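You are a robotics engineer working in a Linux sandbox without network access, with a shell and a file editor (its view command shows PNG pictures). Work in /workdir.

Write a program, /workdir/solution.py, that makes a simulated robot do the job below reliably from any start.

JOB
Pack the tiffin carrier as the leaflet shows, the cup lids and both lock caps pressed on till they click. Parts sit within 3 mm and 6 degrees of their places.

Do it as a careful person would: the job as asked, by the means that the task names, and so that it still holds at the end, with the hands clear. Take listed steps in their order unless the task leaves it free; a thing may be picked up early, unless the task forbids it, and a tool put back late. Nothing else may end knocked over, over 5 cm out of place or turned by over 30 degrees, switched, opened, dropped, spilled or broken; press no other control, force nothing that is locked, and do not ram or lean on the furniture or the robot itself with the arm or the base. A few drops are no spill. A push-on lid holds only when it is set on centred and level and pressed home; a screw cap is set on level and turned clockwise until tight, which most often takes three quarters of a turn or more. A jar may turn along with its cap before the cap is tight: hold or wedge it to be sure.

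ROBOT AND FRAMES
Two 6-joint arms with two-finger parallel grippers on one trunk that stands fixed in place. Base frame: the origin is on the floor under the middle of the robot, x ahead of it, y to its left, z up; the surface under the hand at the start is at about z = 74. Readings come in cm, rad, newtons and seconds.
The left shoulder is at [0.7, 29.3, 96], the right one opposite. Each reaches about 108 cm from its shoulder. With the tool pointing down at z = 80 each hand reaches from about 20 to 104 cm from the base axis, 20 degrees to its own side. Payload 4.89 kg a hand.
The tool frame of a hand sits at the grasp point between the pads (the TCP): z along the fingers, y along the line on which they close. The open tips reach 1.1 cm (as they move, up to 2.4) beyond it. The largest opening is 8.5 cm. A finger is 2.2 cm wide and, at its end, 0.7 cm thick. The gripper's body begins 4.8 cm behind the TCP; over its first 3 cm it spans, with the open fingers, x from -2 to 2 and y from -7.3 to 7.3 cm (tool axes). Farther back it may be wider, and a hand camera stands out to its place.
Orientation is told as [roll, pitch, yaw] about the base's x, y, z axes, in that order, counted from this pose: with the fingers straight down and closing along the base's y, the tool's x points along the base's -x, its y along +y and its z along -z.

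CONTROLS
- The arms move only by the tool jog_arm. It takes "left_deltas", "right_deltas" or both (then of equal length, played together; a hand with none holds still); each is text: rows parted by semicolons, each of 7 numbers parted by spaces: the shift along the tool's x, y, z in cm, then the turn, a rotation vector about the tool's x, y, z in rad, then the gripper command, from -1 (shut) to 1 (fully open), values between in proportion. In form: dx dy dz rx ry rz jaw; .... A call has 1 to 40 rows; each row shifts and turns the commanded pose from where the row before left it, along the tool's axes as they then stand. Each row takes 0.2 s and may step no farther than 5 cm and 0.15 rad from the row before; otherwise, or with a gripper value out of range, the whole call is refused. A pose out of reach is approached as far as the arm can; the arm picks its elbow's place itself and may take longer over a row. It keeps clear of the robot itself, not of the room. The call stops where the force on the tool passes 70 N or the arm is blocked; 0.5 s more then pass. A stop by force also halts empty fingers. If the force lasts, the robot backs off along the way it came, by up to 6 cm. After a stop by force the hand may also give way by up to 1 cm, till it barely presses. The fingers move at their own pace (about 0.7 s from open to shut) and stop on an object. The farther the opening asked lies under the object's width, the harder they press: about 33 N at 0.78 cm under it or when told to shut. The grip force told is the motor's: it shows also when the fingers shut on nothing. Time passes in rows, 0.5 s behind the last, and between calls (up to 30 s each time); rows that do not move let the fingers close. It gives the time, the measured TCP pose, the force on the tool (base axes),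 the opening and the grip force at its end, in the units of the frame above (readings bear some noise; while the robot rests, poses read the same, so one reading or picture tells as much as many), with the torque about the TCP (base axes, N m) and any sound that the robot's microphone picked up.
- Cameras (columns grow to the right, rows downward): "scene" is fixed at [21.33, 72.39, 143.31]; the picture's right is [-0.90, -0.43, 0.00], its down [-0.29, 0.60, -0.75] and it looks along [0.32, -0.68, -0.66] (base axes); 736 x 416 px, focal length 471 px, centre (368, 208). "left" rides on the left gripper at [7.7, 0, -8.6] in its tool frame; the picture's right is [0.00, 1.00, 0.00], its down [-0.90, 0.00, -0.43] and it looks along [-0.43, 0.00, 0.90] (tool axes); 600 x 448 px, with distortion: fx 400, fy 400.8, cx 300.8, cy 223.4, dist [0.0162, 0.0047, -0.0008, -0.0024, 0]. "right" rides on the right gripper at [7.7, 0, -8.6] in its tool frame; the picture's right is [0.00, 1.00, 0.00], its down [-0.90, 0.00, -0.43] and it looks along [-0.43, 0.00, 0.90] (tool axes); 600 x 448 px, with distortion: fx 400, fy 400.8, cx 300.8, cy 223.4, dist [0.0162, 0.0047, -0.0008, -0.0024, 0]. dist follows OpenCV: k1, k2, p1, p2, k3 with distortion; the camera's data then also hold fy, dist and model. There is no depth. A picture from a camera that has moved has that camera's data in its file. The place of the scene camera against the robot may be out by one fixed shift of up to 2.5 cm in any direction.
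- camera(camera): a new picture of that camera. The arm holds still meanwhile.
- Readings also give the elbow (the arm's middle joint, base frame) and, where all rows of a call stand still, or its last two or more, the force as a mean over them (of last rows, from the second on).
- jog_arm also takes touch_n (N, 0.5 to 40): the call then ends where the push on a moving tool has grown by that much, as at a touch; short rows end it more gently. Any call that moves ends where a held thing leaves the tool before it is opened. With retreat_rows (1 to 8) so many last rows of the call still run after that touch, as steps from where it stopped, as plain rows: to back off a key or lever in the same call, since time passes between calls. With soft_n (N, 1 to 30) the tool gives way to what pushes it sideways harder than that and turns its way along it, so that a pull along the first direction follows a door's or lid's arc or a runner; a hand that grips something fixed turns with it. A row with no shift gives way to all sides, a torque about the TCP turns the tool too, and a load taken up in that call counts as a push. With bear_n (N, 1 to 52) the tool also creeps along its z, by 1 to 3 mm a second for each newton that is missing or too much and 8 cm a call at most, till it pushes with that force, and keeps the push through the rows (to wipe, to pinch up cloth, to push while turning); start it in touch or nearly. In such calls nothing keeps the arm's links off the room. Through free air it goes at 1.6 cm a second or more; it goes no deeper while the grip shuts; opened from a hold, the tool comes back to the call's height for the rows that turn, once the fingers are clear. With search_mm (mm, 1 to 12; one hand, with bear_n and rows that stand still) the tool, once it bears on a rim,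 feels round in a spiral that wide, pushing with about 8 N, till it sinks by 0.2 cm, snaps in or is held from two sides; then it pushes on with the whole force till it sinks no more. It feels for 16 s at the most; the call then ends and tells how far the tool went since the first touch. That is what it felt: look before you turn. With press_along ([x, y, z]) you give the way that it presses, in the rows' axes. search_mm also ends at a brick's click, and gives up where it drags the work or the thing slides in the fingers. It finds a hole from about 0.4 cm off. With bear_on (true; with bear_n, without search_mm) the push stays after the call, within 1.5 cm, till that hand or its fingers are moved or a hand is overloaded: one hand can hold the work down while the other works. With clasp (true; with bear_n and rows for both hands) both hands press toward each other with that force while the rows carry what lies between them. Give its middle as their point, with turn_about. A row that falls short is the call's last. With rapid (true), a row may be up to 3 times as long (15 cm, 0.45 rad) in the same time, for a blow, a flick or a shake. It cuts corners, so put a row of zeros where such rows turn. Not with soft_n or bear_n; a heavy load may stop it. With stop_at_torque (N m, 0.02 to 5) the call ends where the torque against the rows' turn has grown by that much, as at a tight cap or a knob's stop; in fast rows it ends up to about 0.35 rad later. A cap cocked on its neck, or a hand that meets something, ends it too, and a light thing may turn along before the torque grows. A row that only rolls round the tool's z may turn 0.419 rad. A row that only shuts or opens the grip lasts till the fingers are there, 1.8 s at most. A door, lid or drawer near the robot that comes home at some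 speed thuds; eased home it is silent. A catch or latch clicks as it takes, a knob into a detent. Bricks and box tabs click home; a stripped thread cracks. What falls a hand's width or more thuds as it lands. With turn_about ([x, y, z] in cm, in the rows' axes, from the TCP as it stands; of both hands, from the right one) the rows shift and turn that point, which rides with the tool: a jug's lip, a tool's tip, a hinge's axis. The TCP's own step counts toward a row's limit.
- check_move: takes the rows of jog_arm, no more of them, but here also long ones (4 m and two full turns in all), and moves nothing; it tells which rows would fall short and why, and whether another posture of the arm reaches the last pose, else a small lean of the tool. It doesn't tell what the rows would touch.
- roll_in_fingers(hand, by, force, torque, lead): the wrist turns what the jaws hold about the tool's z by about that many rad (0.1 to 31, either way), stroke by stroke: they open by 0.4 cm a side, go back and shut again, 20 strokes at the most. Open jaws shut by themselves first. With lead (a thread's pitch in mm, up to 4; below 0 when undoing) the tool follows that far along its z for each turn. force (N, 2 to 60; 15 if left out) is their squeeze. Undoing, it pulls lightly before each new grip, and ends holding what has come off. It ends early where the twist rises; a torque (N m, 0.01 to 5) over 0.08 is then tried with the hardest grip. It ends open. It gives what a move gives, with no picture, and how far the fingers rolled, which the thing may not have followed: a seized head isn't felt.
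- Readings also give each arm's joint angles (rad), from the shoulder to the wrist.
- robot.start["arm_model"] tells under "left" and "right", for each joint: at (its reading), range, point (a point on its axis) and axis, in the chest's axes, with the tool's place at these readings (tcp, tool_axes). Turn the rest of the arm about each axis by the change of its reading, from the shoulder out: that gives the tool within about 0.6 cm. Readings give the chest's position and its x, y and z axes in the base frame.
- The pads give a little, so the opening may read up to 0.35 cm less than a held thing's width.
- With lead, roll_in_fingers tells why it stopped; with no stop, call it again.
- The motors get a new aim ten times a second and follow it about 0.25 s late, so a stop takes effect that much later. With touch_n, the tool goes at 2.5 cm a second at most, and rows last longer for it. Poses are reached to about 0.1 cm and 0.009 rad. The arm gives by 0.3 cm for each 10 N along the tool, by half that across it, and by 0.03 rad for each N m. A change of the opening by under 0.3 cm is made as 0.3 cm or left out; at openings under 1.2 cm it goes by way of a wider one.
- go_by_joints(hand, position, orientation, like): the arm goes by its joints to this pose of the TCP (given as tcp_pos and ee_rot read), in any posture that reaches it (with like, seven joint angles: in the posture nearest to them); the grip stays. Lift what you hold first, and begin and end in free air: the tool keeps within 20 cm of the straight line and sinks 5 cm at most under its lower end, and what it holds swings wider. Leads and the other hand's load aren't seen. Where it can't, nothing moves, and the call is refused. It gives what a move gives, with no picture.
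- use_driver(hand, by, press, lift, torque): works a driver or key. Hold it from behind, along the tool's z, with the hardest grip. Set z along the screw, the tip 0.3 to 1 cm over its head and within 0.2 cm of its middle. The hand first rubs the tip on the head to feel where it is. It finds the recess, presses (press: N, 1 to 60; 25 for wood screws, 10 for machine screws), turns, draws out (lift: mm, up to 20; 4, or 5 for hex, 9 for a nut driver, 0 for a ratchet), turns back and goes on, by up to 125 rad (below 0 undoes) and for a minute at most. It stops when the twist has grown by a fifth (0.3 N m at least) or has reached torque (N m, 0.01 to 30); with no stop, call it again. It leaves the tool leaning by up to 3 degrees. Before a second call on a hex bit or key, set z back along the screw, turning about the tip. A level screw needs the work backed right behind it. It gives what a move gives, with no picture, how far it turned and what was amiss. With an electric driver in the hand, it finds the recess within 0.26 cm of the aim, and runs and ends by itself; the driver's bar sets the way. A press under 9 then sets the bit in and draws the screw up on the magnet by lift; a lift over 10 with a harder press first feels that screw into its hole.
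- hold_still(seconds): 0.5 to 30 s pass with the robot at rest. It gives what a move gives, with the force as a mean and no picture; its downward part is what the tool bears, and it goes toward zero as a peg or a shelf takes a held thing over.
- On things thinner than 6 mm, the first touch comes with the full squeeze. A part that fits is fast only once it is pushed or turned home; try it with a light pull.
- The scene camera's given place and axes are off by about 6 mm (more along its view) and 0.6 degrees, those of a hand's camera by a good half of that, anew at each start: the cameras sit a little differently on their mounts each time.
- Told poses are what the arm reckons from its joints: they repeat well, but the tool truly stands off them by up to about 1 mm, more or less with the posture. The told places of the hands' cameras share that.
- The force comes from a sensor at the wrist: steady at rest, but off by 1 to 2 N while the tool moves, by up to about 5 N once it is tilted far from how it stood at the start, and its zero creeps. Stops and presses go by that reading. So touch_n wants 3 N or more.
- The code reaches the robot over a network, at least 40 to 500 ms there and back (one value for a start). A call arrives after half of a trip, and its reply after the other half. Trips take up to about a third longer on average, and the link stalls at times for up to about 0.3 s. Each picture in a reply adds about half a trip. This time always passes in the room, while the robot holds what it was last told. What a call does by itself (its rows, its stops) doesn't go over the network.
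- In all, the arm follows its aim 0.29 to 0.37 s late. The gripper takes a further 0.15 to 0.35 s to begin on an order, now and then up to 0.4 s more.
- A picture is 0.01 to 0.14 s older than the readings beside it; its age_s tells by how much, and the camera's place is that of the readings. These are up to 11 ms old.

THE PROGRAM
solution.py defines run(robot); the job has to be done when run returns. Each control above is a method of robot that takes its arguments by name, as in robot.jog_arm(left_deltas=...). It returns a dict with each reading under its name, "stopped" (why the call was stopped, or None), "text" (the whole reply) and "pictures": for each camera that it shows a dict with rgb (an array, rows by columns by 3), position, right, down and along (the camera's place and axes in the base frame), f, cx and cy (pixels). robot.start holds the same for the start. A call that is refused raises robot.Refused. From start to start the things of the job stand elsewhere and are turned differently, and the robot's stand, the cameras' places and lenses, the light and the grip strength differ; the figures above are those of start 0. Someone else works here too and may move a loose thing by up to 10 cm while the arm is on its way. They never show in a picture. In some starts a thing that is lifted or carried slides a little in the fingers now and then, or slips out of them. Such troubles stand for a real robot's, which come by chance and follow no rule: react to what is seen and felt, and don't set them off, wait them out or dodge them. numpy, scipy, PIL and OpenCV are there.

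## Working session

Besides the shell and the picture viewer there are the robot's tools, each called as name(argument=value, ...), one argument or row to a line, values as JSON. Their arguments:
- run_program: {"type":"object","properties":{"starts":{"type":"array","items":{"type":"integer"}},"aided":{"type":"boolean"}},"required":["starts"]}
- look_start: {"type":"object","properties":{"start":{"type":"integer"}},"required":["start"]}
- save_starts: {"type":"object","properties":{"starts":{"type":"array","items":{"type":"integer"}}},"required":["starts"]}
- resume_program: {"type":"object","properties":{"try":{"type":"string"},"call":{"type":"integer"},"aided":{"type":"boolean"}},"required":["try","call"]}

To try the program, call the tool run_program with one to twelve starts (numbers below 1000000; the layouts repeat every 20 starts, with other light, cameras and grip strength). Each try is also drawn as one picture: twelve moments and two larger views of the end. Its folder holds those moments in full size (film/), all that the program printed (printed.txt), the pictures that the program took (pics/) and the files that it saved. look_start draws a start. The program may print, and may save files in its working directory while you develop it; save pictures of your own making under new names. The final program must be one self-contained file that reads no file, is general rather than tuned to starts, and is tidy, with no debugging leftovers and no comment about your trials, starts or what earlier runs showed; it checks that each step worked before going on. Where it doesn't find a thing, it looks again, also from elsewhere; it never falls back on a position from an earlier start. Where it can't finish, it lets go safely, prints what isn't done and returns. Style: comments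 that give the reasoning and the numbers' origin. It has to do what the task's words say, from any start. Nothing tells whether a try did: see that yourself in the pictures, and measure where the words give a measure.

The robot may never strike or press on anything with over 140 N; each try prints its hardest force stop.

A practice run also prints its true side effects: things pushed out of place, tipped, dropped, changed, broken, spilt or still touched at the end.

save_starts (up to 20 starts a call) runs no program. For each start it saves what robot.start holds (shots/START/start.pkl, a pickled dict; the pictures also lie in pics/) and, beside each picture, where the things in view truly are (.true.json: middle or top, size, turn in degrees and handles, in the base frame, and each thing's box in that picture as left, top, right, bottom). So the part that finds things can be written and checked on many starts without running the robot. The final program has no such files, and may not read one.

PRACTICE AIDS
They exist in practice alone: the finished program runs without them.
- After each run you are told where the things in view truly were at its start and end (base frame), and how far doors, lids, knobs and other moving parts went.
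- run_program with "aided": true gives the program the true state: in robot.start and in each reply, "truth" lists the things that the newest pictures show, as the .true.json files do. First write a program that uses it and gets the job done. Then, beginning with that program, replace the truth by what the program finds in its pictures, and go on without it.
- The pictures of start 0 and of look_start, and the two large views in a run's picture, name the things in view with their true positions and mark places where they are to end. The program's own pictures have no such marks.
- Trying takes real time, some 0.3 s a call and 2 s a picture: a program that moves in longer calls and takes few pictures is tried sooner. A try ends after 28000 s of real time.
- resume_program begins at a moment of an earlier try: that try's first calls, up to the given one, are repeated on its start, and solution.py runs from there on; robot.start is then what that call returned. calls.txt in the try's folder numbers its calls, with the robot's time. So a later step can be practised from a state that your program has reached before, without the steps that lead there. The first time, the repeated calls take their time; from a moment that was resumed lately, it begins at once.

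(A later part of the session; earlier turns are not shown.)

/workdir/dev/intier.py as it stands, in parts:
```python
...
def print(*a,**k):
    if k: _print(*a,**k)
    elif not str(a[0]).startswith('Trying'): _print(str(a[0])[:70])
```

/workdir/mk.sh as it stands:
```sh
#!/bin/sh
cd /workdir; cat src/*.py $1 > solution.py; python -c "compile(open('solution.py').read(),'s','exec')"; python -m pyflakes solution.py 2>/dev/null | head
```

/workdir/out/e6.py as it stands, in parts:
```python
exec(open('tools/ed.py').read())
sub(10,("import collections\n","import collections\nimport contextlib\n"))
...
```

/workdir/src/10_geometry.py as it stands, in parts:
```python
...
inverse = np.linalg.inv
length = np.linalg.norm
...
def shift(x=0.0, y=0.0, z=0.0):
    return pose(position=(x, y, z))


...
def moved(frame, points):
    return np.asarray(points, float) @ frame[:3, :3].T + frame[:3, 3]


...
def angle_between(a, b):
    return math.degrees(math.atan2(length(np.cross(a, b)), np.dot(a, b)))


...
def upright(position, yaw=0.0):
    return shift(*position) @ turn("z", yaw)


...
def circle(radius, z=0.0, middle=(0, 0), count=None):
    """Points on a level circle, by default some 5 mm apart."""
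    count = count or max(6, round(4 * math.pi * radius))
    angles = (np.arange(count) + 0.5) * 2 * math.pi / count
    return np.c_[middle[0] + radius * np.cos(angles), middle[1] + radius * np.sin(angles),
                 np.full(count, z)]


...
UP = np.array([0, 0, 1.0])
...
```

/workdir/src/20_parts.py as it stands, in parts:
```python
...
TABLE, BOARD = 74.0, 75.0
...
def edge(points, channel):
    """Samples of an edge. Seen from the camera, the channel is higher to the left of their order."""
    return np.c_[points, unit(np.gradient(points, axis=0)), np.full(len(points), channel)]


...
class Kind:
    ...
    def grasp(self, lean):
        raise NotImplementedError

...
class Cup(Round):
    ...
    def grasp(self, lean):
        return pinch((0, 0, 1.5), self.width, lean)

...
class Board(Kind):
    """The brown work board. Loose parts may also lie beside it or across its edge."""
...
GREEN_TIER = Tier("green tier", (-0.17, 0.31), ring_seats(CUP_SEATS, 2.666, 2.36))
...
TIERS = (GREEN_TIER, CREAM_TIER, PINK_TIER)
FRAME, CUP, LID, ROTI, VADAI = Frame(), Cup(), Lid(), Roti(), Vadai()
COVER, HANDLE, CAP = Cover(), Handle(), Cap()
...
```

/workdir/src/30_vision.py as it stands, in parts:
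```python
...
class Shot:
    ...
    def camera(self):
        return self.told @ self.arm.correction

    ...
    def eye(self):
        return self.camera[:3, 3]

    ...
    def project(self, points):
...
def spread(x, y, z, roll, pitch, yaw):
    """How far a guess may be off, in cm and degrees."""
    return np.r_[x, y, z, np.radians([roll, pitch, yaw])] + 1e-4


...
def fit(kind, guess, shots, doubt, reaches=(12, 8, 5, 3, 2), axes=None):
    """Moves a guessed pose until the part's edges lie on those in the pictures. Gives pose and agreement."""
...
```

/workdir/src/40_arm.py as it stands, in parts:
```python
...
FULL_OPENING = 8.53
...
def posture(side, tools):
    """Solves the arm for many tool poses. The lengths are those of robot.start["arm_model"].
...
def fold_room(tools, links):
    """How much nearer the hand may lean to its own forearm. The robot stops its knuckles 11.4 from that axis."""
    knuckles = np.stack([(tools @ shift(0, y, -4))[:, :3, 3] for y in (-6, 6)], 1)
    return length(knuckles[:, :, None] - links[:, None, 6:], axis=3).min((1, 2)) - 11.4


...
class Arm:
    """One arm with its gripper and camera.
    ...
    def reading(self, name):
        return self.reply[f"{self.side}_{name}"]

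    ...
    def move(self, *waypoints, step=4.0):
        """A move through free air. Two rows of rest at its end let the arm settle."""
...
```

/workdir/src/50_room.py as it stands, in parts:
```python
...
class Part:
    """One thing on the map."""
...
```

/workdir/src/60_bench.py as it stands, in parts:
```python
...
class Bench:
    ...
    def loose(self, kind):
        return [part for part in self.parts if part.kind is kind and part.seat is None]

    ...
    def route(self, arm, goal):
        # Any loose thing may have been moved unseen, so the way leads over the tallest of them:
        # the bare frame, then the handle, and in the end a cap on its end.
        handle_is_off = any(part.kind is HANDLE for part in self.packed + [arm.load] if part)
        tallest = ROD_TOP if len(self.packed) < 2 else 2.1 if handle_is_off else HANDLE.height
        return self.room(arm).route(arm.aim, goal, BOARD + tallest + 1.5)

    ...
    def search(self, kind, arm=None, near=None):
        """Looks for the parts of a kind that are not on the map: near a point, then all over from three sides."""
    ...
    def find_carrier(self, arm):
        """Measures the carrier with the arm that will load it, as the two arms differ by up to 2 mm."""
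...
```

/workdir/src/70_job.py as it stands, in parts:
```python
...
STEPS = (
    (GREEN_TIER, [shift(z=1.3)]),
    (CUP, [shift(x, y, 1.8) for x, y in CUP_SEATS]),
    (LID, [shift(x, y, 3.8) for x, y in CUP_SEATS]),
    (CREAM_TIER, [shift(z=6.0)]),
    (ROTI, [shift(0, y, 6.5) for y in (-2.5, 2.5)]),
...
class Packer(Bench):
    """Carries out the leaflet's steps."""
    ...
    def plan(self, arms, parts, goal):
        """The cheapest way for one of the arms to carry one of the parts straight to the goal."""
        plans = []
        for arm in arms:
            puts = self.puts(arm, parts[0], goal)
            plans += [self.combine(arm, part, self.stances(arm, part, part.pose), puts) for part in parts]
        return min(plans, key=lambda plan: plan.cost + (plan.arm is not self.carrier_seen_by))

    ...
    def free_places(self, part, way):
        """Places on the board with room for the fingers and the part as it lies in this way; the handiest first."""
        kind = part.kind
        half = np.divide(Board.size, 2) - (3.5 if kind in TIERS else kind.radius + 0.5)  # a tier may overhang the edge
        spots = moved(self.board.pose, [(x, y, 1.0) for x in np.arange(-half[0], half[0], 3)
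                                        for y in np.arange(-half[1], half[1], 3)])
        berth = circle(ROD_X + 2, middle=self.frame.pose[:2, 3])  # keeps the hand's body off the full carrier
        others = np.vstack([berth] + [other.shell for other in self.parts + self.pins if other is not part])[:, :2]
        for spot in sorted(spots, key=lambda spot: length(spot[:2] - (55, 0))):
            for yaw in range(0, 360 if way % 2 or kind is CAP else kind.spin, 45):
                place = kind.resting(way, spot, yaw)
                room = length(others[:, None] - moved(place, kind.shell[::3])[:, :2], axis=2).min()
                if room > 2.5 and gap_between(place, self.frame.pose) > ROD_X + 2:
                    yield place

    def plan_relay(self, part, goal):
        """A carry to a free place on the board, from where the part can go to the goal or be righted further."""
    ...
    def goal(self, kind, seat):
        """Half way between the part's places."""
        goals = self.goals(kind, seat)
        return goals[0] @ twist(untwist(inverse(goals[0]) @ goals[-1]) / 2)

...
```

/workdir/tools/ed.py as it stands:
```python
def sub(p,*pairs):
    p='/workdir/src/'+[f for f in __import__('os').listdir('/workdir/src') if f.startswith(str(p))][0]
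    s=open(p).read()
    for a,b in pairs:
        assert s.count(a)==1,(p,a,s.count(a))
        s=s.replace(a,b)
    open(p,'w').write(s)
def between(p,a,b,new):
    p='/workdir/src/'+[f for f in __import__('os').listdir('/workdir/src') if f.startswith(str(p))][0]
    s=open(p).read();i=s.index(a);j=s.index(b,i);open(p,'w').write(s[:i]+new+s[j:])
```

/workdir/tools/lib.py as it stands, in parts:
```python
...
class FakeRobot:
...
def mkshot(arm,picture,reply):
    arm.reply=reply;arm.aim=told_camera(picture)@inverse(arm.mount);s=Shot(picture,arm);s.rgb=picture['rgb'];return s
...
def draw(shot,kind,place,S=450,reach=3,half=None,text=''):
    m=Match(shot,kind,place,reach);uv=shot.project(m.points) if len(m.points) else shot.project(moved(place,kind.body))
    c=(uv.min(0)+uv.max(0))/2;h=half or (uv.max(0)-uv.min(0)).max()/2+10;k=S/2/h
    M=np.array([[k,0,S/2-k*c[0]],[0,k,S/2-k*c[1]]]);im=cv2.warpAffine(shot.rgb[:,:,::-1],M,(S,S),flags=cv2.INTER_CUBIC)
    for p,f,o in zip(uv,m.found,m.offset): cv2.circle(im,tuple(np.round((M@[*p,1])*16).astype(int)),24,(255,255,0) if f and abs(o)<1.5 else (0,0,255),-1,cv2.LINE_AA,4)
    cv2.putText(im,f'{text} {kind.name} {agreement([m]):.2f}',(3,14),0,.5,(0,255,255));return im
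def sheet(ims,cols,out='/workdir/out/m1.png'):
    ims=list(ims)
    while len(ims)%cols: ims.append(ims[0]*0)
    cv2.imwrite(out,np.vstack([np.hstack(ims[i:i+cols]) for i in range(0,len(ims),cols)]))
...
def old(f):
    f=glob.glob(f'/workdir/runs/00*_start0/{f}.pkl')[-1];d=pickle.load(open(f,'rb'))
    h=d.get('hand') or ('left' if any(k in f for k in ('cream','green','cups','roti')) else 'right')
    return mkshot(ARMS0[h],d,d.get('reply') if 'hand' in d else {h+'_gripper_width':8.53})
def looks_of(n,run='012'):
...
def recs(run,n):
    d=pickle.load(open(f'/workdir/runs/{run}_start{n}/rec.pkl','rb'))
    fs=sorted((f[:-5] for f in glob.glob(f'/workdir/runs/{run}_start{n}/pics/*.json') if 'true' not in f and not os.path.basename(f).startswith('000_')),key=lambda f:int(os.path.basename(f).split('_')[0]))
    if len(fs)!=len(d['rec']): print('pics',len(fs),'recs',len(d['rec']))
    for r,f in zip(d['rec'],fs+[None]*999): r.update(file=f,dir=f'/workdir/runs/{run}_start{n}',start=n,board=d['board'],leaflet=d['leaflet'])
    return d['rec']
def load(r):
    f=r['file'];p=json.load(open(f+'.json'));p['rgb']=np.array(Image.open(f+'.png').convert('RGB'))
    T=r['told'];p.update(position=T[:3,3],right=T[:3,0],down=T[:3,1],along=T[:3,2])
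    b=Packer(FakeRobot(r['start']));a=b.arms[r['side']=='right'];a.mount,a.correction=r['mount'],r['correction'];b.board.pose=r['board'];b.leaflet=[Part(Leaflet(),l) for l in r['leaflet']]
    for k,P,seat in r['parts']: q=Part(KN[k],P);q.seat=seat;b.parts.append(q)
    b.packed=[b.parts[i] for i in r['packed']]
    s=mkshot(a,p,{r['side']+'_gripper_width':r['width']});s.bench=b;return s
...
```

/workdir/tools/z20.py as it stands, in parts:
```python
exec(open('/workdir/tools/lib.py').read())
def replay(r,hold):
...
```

View /workdir/runs/050_start1019/film.png

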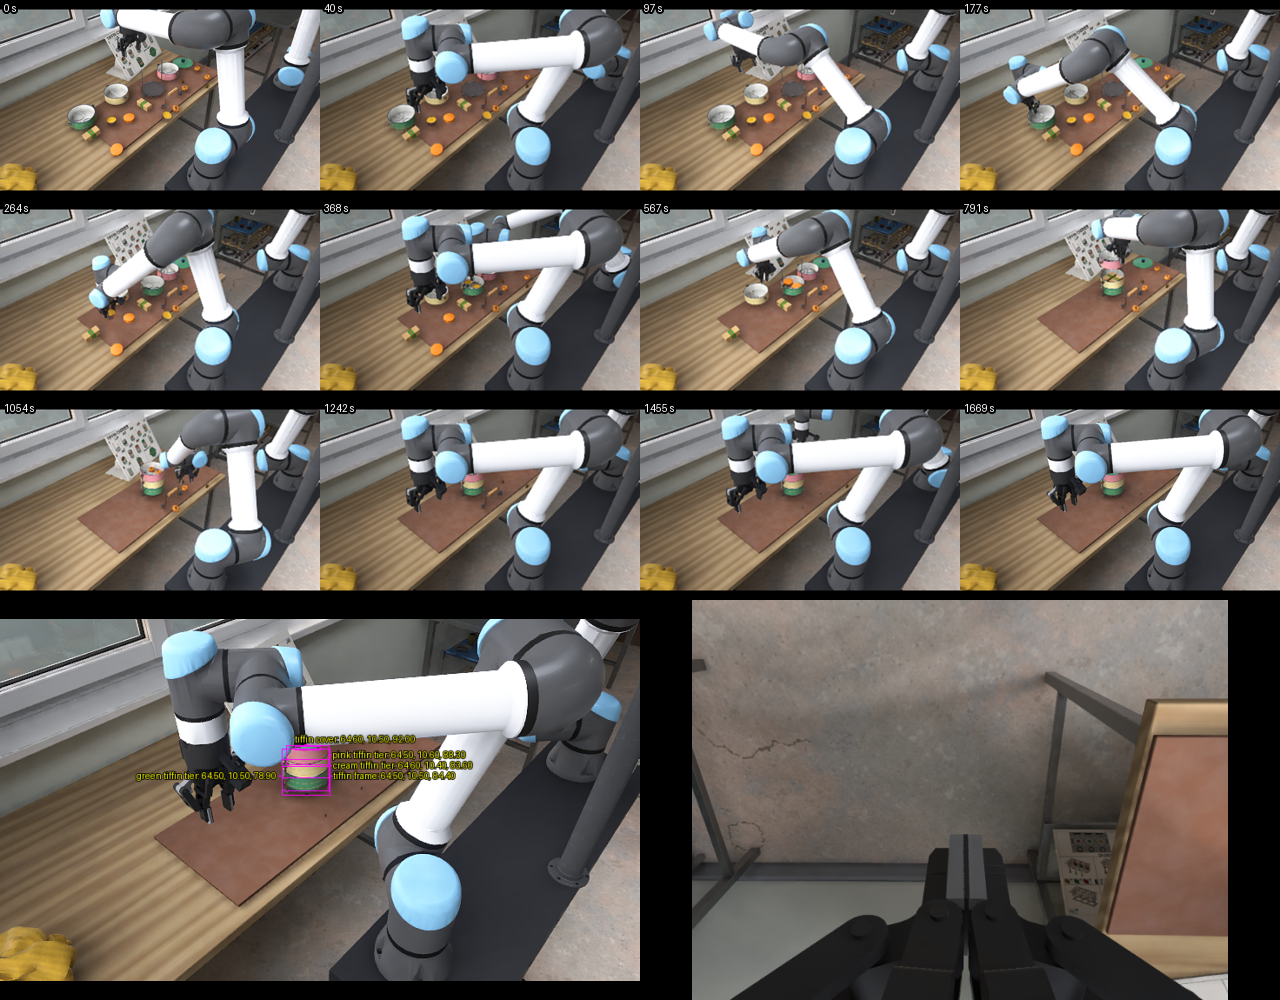

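```bash
cd /workdir && export OMP_NUM_THREADS=1 && cat > tools/z25.py <<'E'
exec(open('/workdir/tools/lib.py').read())
F={1012:(72.1,-4.6,-157),1013:(79.5,5.5,-90),1014:(79.5,.5,-90),1015:(79.5,-4.5,-90),1016:(84.5,5.5,-90),1017:(80.8,10,-90),1018:(74.5,10.5,-90),1019:(64.5,10.5,-90),1022:(82.5,-7.8,173),1024:(77.5,-6.1,-10),1027:(75.1,-3.9,-89),1038:(74.6,10.5,-89)}
def shot_of(f,n):
    p=json.load(open(f+'.json'));p['rgb']=np.array(Image.open(f+'.png').convert('RGB'));h=f.split('_')[-1]
    a=Arm(FakeRobot(n),h);return mkshot(a,p,{h+'_gripper_width':8.53})
def crop(s,c,r,txt,S=220):
    uv=s.project(c+circle(r));m=(uv.min(0)+uv.max(0))/2;k=S/(uv.max(0)-uv.min(0)).max()
    im=cv2.warpAffine(s.rgb[:,:,::-1],np.array([[k,0,S/2-k*m[0]],[0,k,S/2-k*m[1]]]),(S,S),flags=cv2.INTER_AREA);cv2.putText(im,txt,(2,12),0,.42,(0,255,255));return im
rows=[]
for n,(x,y,yaw) in F.items():
    fr=upright((x,y,BOARD),yaw);fs=sorted((f[:-5] for f in glob.glob(f'runs/050_start{n}/pics/*.json') if '/000_' not in f),key=lambda f:int(os.path.basename(f).split('_')[0]))
    J=[json.load(open(f+'.json')) for f in fs];row=[];txt=f'{n}:'
    def aimed(j,z,within):
        d=np.array([x,y,BOARD+z])-j['position'];return angle_between(d,j['along'])<within and length(d)<36
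    for ti,ki in((0,2),(3,4),(5,6)):
        tier,(ts,)=STEPS[ti];kind,seats=STEPS[ki];got=None
        for i in range(len(fs)-2,-1,-1):
            if not(aimed(J[i],ts[2,3]+2,18) and aimed(J[i+1],ts[2,3]+2,18)): continue
            if angle_between(np.subtract(J[i]['position'],(x,y,BOARD+ts[2,3])),UP)>24 or not 15<J[i]['position'][2]-BOARD-ts[2,3]<26: continue
            S=[shot_of(fs[i],n)];T,sc=fit(tier,fr@ts,S,spread(.5,.5,.5,0,0,1),(14,8,5,3,2))
            if sc<.45: continue
            rel=[T@inverse(ts)@q for q in seats];R=[fit(kind,q,S,spread(.4,.4,.02,0,0,3),(8,5,3,2)) for q in rel]
            if min(r[1] for r in R)>.55: got=(S[0],T,[length((moved(r[0],kind.middle)-moved(q,kind.middle))[:2]) for r,q in zip(R,rel)],i);break
        if got: txt+=f' {kind.name} '+' '.join('%.1f'%(10*e) for e in got[2])+' |';row.append(crop(got[0],moved(got[1],(0,0,4)),7.5,f'{n} #'+os.path.basename(fs[got[3]])[:3]))
        else: txt+=f' {kind.name} ? |';row.append(np.zeros((220,220,3),np.uint8))
    i=[i for i in range(len(fs)) if aimed(J[i],18,30) and length(np.array([x,y,93])-J[i]['position'])>14][-1]
    row.append(crop(shot_of(fs[i],n),np.array([x,y,93.]),11,f'{n} #'+os.path.basename(fs[i])[:3]));rows+=row;print(txt,flush=True)
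sheet(rows,8)
E
python tools/z25.py
```

```text
1012: cup lid 1.0 1.4 | roti parcel 0.6 0.3 | vadai 1.2 1.1 0.5 1.5 |
1013: cup lid 1.7 1.0 | roti parcel 0.8 0.4 | vadai 0.7 0.3 1.6 0.7 |
1014: cup lid 1.4 0.7 | roti parcel 0.7 1.2 | vadai 1.7 0.3 0.9 0.1 |
1015: cup lid 1.0 0.8 | roti parcel 1.1 0.2 | vadai 0.8 0.1 1.2 1.1 |
1016: cup lid 1.7 1.2 | roti parcel 1.8 0.4 | vadai 1.1 1.5 1.2 1.1 |
1017: cup lid 1.4 1.1 | roti parcel 1.4 0.8 | vadai 0.7 1.2 1.9 0.5 |
1018: cup lid ? | roti parcel 0.6 0.8 | vadai 0.8 0.8 1.2 0.8 |
1019: cup lid ? | roti parcel 1.3 1.5 | vadai 2.1 0.7 1.1 0.6 |
1022: cup lid 0.6 0.4 | roti parcel 0.4 0.7 | vadai 0.5 0.3 1.1 1.1 |
1024: cup lid 0.1 2.3 | roti parcel 0.9 0.3 | vadai 0.2 1.3 0.6 0.8 |
1027: cup lid 1.2 0.4 | roti parcel 0.8 0.7 | vadai 2.0 0.3 2.4 0.7 |
1038: cup lid 0.5 0.9 | roti parcel 1.2 1.3 | vadai 1.0 0.5 1.0 1.0 |
```

View /workdir/out/m1.png

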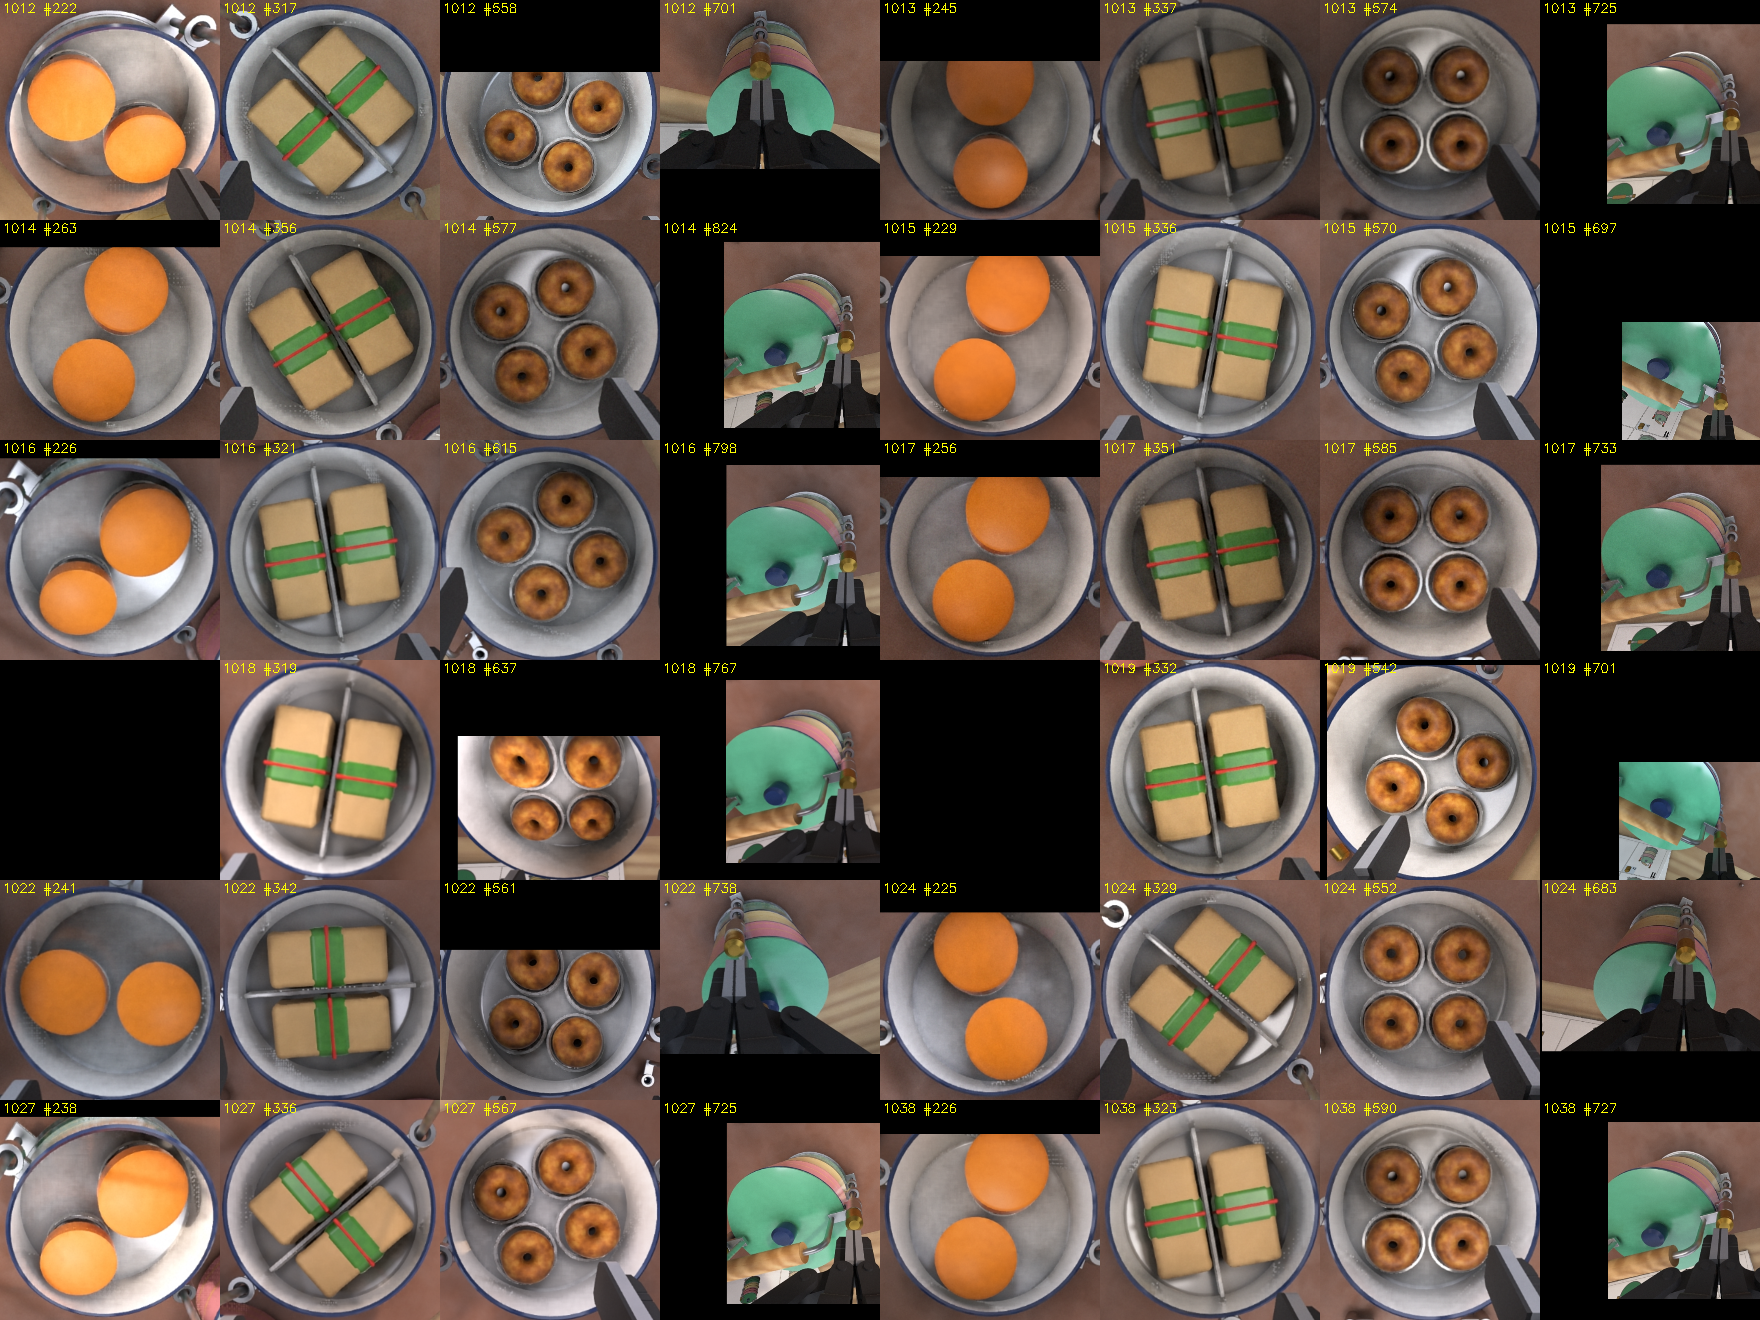

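```bash
cd /workdir && export OMP_NUM_THREADS=1 && cat > tools/z26.py <<'E'
exec(open('/workdir/tools/z25.py').read().split('rows=[]')[0])
ims=[]
def files(n): return sorted((f[:-5] for f in glob.glob(f'runs/050_start{n}/pics/*.json') if '/000_' not in f),key=lambda f:int(os.path.basename(f).split('_')[0]))
def small(f,n):
    im=cv2.resize(cv2.imread(f+'.png'),(300,224),interpolation=cv2.INTER_AREA);cv2.putText(im,f'{n} #'+os.path.basename(f)[:3],(2,14),0,.5,(0,255,255));return im
for n in(1018,1019):
    x,y,yaw=F[n];fr=upright((x,y,BOARD),yaw);ok=[]
    for f in files(n):
        if not 170<int(os.path.basename(f)[:3])<290: continue
        s=shot_of(f,n);R=[fit(LID,fr@q,[s],spread(.6,.6,.3,0,0,0),(14,8,5,3,2)) for q in STEPS[2][1]]
        if min(r[1] for r in R)>.6:
            T,sc=fit(GREEN_TIER,fr@shift(z=1.3),[s],spread(.5,.5,.5,0,0,1),(14,8,5,3,2))
            R=[fit(LID,T@shift(z=-1.3)@q,[s],spread(.4,.4,.02,0,0,0),(8,5,3,2))[0] for q in STEPS[2][1]]
            ok.append(f);print(n,os.path.basename(f),'%.2f'%sc,['%.1f'%(10*length((r[:3,3]-(T@shift(z=-1.3)@q)[:3,3])[:2])) for r,q in zip(R,STEPS[2][1])])
    ims+=[small(f,n) for f in ok[-2:]]
ims+=[small(f,1019) for f in files(1019)[-3:-1]]
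ims+=[small(f,1014) for f in files(1014)[-42:-6:2]]
sheet(ims,6)
E
python tools/z26.py; grep -n "stopped\|short\|left the" runs/050_start1014/calls.txt | head -5; cat runs/050_start1014/printed.txt | head
```

```text
1018 222_left 0.45 ['1.7', '1.9']
1018 224_left 0.50 ['1.7', '2.2']
1018 237_left 0.44 ['0.4', '3.0']
1018 239_left 0.38 ['1.8', '1.8']
1019 233_left 0.42 ['1.4', '1.6']
1019 235_left 0.52 ['1.4', '1.5']
Trying again: the fingers did not get hold of the cup lid.
Trying again: the cup lid was not where it was expected.
Trying again: the lock cap was not where it was expected.
Trying again: the left arm was stopped: it fell short.
Trying again: the lock cap was not where it was expected.
The tiffin carrier is packed.
```

View /workdir/out/m1.png

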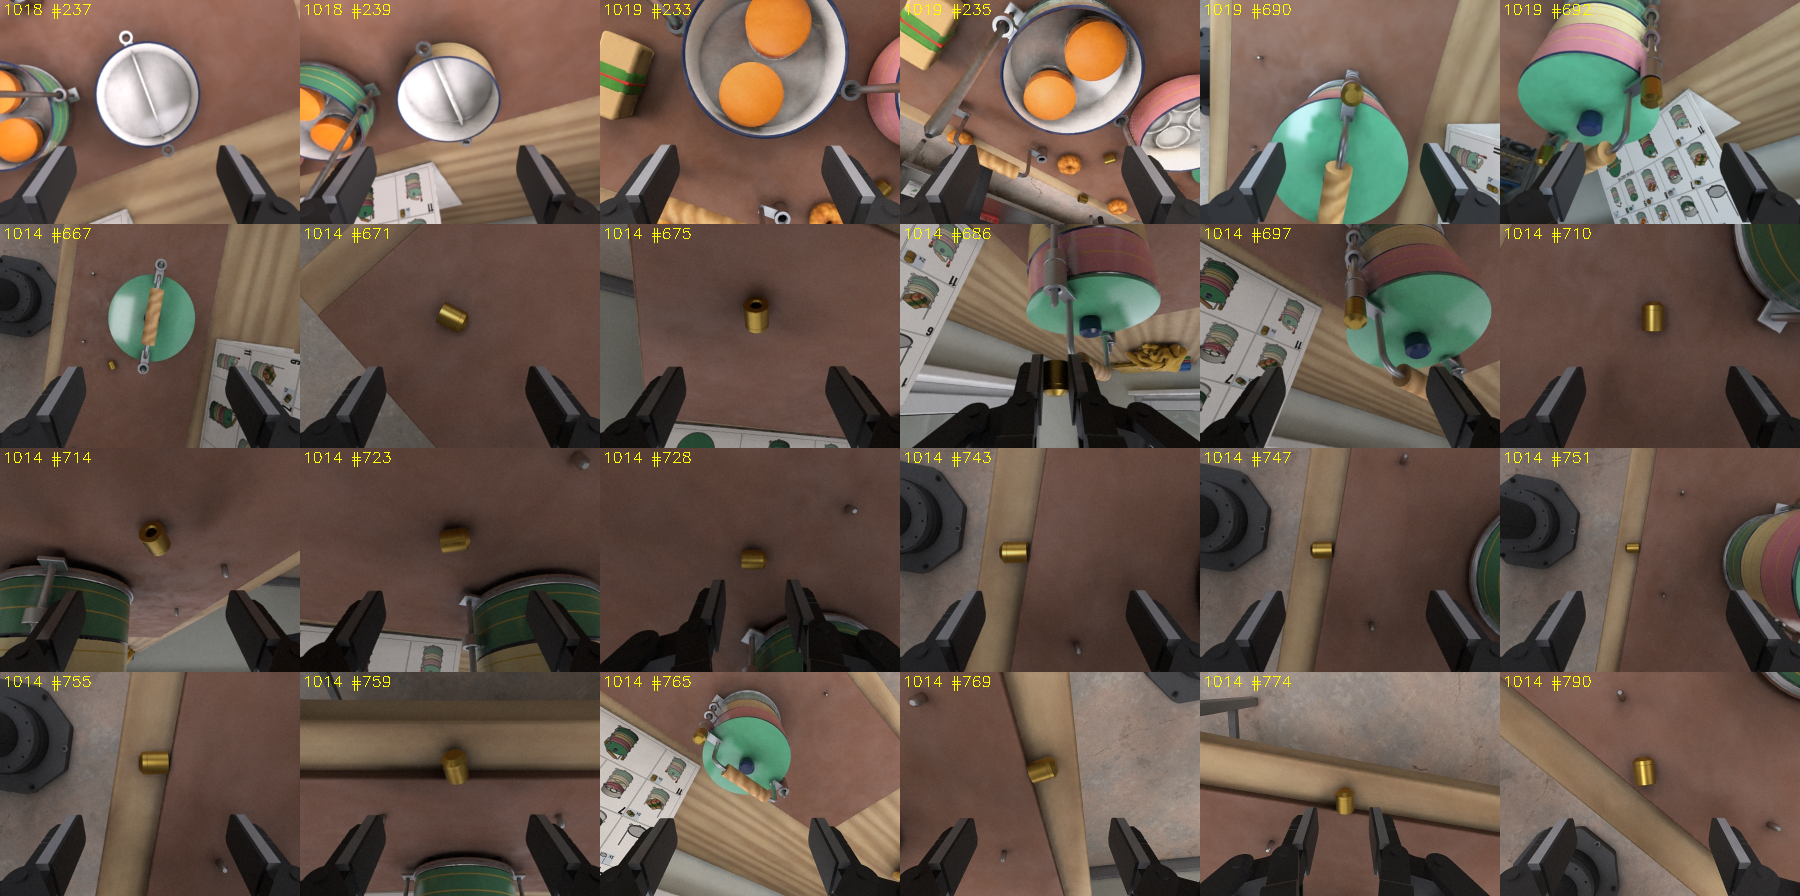

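```bash
cd /workdir && export OMP_NUM_THREADS=1 && cat > tools/z27.py <<'E'
exec(open('/workdir/tools/z25.py').read().split('rows=[]')[0])
n=1014
fs=sorted((f[:-5] for f in glob.glob(f'runs/050_start{n}/pics/*.json') if '/000_' not in f),key=lambda f:int(os.path.basename(f).split('_')[0]))
cams=[l.split() for l in open(f'runs/050_start{n}/calls.txt') if 'camera' in l];print(len(fs),len(cams))
for f,c in zip(fs,cams):
    if 708<int(os.path.basename(f)[:3])<746:
        s=shot_of(f,n);T=s.tool;sp,ro,be,li=posture(s.arm.side,T[None])
        print(os.path.basename(f),c[:2],T[:3,3],'z',T[:3,2],'x',T[:3,0],'span %.1f roll %.2f fold %.1f'%(sp[0],ro[0],fold_room(T[None],li)[0]))
E
python tools/z27.py; sed -n '668,692p' runs/050_start1014/calls.txt
```

```text
208 208
710_right ['653', '1599.7'] [ 73.96 -15.32  80.03] z [-0.18  0.31 -0.93] x [-0.47  0.8   0.36] span 64.2 roll 1.09 fold 15.5
712_right ['655', '1607.9'] [ 71.87 -11.86  81.79] z [ 0.38  0.14 -0.92] x [-0.86 -0.31 -0.4 ] span 52.3 roll -0.11 fold 13.2
714_right ['657', '1612.2'] [ 72.01 -12.11  81.06] z [-0.1   0.58 -0.81] x [ 0.14 -0.8  -0.59] span 59.2 roll -1.74 fold 18.6
721_right ['663', '1658.2'] [ 73.94 -15.39  80.04] z [-0.18  0.31 -0.93] x [-0.47  0.81  0.36] span 64.2 roll 1.09 fold 15.5
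723_right ['665', '1666.3'] [ 71.9  -11.94  81.78] z [ 0.38  0.14 -0.91] x [-0.86 -0.31 -0.41] span 52.2 roll -0.11 fold 13.2
725_right ['667', '1670.6'] [ 71.96 -12.18  81.08] z [-0.1   0.58 -0.81] x [ 0.14 -0.8  -0.59] span 59.3 roll -1.74 fold 18.6
728_right ['670', '1690.3'] [ 71.93 -11.79  82.79] z [ 0. -0. -1.] x [-0.86 -0.51 -0.  ] span 62.2 roll -0.30 fold 13.2
734_right ['676', '1707.4'] [61.32  0.45 82.72] z [-0. -0. -1.] x [-0.71  0.71  0.  ] span 59.5 roll 1.25 fold 12.2
743_right ['684', '1722.0'] [61.87 -3.61 79.99] z [-0.06  0.35 -0.93] x [-0.16  0.92  0.36] span 53.6 roll 1.67 fold 17.1
745_right ['686', '1725.2'] [61.41 -0.67 81.6 ] z [ 0.03 -0.21 -0.98] x [-0.17  0.96 -0.21] span 61.2 roll 1.92 fold 12.2
668 1683.7 s jog_arm
669 1690.2 s jog_arm
670 1690.3 s camera
671 1691.7 s jog_arm
672 1696.3 s jog_arm
673 1698.2 s jog_arm
674 1700.9 s jog_arm
675 1707.3 s jog_arm
676 1707.4 s camera
677 1708.8 s jog_arm
678 1709.9 s jog_arm
679 1711.8 s jog_arm
680 1713.7 s jog_arm
681 1716.8 s jog_arm
682 1718.9 s jog_arm
683 1721.9 s jog_arm
684 1722.0 s camera
685 1725.1 s jog_arm
686 1725.2 s camera
687 1728.5 s jog_arm
688 1728.6 s camera
689 1731.7 s jog_arm
690 1731.7 s camera
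691 1735.0 s jog_arm
692 1735.1 s camera
```

```bash
cd /workdir && export OMP_NUM_THREADS=1 && sed -n '655,664p' runs/050_start1014/calls.txt; grep -l "fell short" runs/04[1237]*/printed.txt runs/050*/printed.txt runs/035*/printed.txt; python - <<'E'
import re,glob,numpy as np
D={}
for f in sorted(glob.glob('/workdir/runs/0[34]*_start*/log.txt')):
    if '/044' in f or '/045' in f: continue
    to=None;kind=None
    for l in open(f):
        if 'ATTEMPT' in l: kind=l.split('ATTEMPT ')[1].split(' [')[0]
        m=re.search(r' carry .* to \[(.*)\]',l)
        if m: last=np.array(m[1].split(),float)
        if 'put_down' in l: to=(kind,last)
        if '!' in l: to=None
        m=re.search(r'measure ([a-z ]+?) (None|\[(.*?)\])',l)
        if m and to and m[1]==to[0] and to[1][2]<77.5:
            D.setdefault(to[0],[]).append(99 if m[2]=='None' else round(float(np.linalg.norm((np.array(m[3].split(),float)-to[1])[:2])),1));to=None
for k,v in D.items(): print(k,len(v),sorted(v)[-14:])
E
cat > solution.py <<'E'
def run(robot):
    print(robot.start["text"][:1500])
E
```

```text
655 1607.9 s camera
656 1612.1 s jog_arm
657 1612.2 s camera
658 1626.2 s jog_arm
659 1633.7 s jog_arm
660 1641.4 s jog_arm
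661 1651.5 s jog_arm
662 1658.1 s jog_arm
663 1658.2 s camera
664 1666.2 s jog_arm
runs/041_start266/printed.txt
runs/050_start1014/printed.txt
lock cap 24 [0.2, 0.3, 0.3, 0.3, 0.4, 0.4, 0.4, 0.5, 0.5, 0.5, 0.6, 0.6, 0.6, 0.6]
dhal cup 21 [0.1, 0.1, 0.1, 0.1, 0.1, 0.1, 0.2, 0.3, 1.4, 1.5, 1.5, 1.7, 1.8, 1.9]
handle 2 [0.0, 99]
vadai 1 [0.1]
roti parcel 1 [0.2]
cup lid 3 [0.0, 0.0, 0.0]
green tier 1 [60.0]
```

```bash
cd /workdir && export OMP_NUM_THREADS=1 && grep -B3 -A1 "fell short" runs/041_start266/log.txt | cut -c1-170 | head -12; cat > out/tail.py <<'E'

np.set_printoptions(suppress=True,precision=2,linewidth=200)
def run(robot):
    class R:
        Refused=robot.Refused
        def __getattr__(s,n): return getattr(robot,n)
        def jog_arm(s,**k):
            print('CHECK',robot.check_move(**k)['text'][:420]);r=robot.jog_arm(**k)
            print('JOG',len(k['left_deltas'].split(';')),r['t'],r['stopped'],r['left_tcp_pos'],'aim',b.arms[0].aim[:3,3],r.get('left_joint angles'));return r
    r=R();a=robot.camera(camera='left');c=robot.camera(camera='right');r.start={**robot.hold_still(seconds=0.5),'pictures':{**a['pictures'],**c['pictures']}}
    print(r.start['left_tcp_pos'],r.start.get('left_joint angles'),r.start['right_tcp_pos'])
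    b=Packer(r);b.board.pose=upright((76.5,0.5,TABLE));fr=upright((79.5,0.5,BOARD),-90)
    for kind,seats in ((FRAME,[np.eye(4)]),)+STEPS[:-1]:
        for s in seats: p=Part(kind,fr@s);p.seat=s;b.parts.append(p);b.packed.append(p)
    b.arms[0].opening=min(b.arms[0].reading('gripper_width'),FULL_OPENING)
    b.travel=lambda arm,goal: arm.move(*b.route(arm,goal),step=4.5)
    try: b.find_carrier(b.arms[0])
    except Setback as e: print(e)
E
./mk.sh out/tail.py
```

```text
[260 700s]   hold [-0.04 -0.02  0.13][-0.  -0.   0.1] sc 0.65 was err[ 0.13 -0.08  0.14] tilt 6/2 dyaw -0.5 now err[ 0.12 -0.08  0.01] tilt 6/2 dyaw -0.5
[262 709s]    jog {'touch_n': 4.0} stopped in row 36 (left hand): the force on the tool changed by as much as was asked; the  None tcp [81.99, 6.74, 86.15] F [0.2, -0.3, 
[262 709s]    left 0.32
[265 716s]   ! carry the left arm was stopped: it fell short
[265 716s]   ! attempt the left arm was stopped: it fell short
[265 716s] ATTEMPT roti parcel [ 0.  -2.5  6.5]
```

resume_program(
  try="050_start1014",
  call=659,
)

```text
start 1014: the program ran to its end; ended at 1648 s after 11 calls; force stops 0; side effects: none; picture: runs/051_start1014/film.png
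truly, at the start (base frame, cm): tiffin frame middle [79.5, 0.5, 84.4], turned -90.0 degrees; green tiffin tier middle [87.2, 43.3, 77.6], turned 107.0 degrees; cream tiffin tier middle [83.5, 19.0, 77.6], turned 0.0 degrees; pink tiffin tier middle [83.5, -18.0, 77.6], turned 0.0 degrees; dhal cup middle [70.5, 40.0, 76.5], turned -90.0 degrees; dhal cup middle [70.5, 31.5, 76.5], turned -90.0 degrees; roti parcel middle [60.5, 24.1, 76.6], turned -153.0 degrees; roti parcel middle [70.7, 19.0, 76.6], turned -90.0 degrees; vadai fritter middle [58.0, -29.9, 75.5], turned 40.0 degrees; vadai fritter middle [59.9, 4.7, 76.1], turned 95.0 degrees; vadai fritter middle [59.6, -13.8, 76.1], turned -165.0 degrees; vadai fritter middle [66.5, -27.4, 76.1], turned -8.0 degrees; tiffin cover middle [81.2, -36.8, 76.6], turned -63.0 degrees; tiffin handle middle [64.5, 0.5, 78.8], turned -90.0 degrees; orange cup lid middle [63.2, 33.6, 75.8], turned -73.0 degrees; orange cup lid middle [66.0, 54.8, 74.8], turned -6.0 degrees
truly, at the end (base frame, cm): tiffin frame middle [79.5, 0.5, 84.4], turned -90.0 degrees; green tiffin tier middle [79.6, 0.5, 78.9], turned 90.0 degrees; cream tiffin tier middle [79.6, 0.5, 83.6], turned 90.0 degrees; pink tiffin tier middle [79.5, 0.5, 88.3], turned -90.0 degrees; tiffin cover middle [79.5, 0.4, 92.0], turned -35.0 degrees; tiffin handle middle [79.5, 0.6, 94.2], turned -90.0 degrees; brass lock cap middle [79.5, -7.5, 93.6], turned -141.0 degrees; brass lock cap middle [71.9, -11.8, 75.8], turned -59.0 degrees; brown work board middle [76.5, 0.5, 75.1], turned -90.0 degrees
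[40.22, 58.08, 109.87] [-0.806, -0.328, 0.0, 1.953, 1.618, 1.564, -0.812] [40.09, -58.08, 109.9]
CHECK every row is in reach
JOG 3 1637.3 None [40.22, 58.08, 109.88] aim [ 40.22  58.08 109.87] [-0.806, -0.328, 0.0, 1.953, 1.618, 1.564, -0.812]
CHECK every row is in reach
JOG 20 1642.3 None [80.11, 4.51, 112.38] aim [ 80.28   4.57 112.37] [0.199, 0.859, 0.0, 0.428, 1.299, 1.203, 1.595]
CHECK every row is in reach
JOG 24 1648.2 None [74.64, -3.73, 111.73] aim [ 74.6   -3.69 111.69] [0.482, 0.88, 0.0, 0.391, 1.347, 1.765, 1.173]
```

```bash
cd /workdir && cp bak/solution_050.py solution.py
```

```text
(no output)
```

```bash
cd /workdir && export OMP_NUM_THREADS=1 && cat > tools/z28.py <<'E'
exec(open('/workdir/tools/lib.py').read())
import re
for d in sorted(glob.glob('/workdir/runs/04[12379]_start*'))[int(sys.argv[1])::2]:
    run,n=os.path.basename(d).split('_start');kind=None
    for l in open(d+'/log.txt'):
        if 'ATTEMPT' in l: kind=l.split('ATTEMPT ')[1].split(' [')[0];sx=float(l.split('[')[2].split()[0]) if kind=='lock cap' else 0
        if 'plan_relay' in l and kind=='lock cap' and '!' not in l:
            c=int(re.match(r'\[(\d+)',l)[1]);R=recs(run,int(n));i=max(i for i,r in enumerate(R) if r['n']<=c)
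            if i+1>=len(R) or not R[i+1]['file']: continue
            s=load(R[i+1]);b=s.bench;cap=min(b.loose(CAP),key=lambda p:length(p.middle-s.tool[:3,3]));g=b.goal(CAP,STEPS[-1][1][sx>0])
            t=time.time();p=b.plan_relay(cap,g);to=p.put.tool@inverse(p.grasp.tool);cap.pose=to
            print(run,n,'%.1f + %.1f'%(p.cost,b.plan(b.arms,[cap],g).cost),'edge %.1f'%(17-abs(moved(inverse(b.board.pose),to[:3,3])[0])),'%.0fs'%(time.time()-t),flush=True)
E
(python tools/z28.py 0 & python tools/z28.py 1; wait) | sort > out/before.txt; cat > /tmp/e1.py <<'E'
exec(open('tools/ed.py').read())
sub(70,('''        half = np.divide(Board.size, 2) - (3.5 if kind in TIERS else kind.radius + 0.5)  # a tier may overhang the edge
''','''        # A tier may overhang the edge. A cap gets room to roll, as the table ends just beyond the board.
        half = np.divide(Board.size, 2) - (3.5 if kind in TIERS else 6 if kind is CAP else kind.radius + 0.5)
'''))
E
python /tmp/e1.py; (python tools/z28.py 0 & python tools/z28.py 1; wait) | sort > out/after.txt; paste out/before.txt out/after.txt
```

```text
Still running in the background as job /tmp/bash_jobs.1000/ee2273366671 (pid 19919).
```

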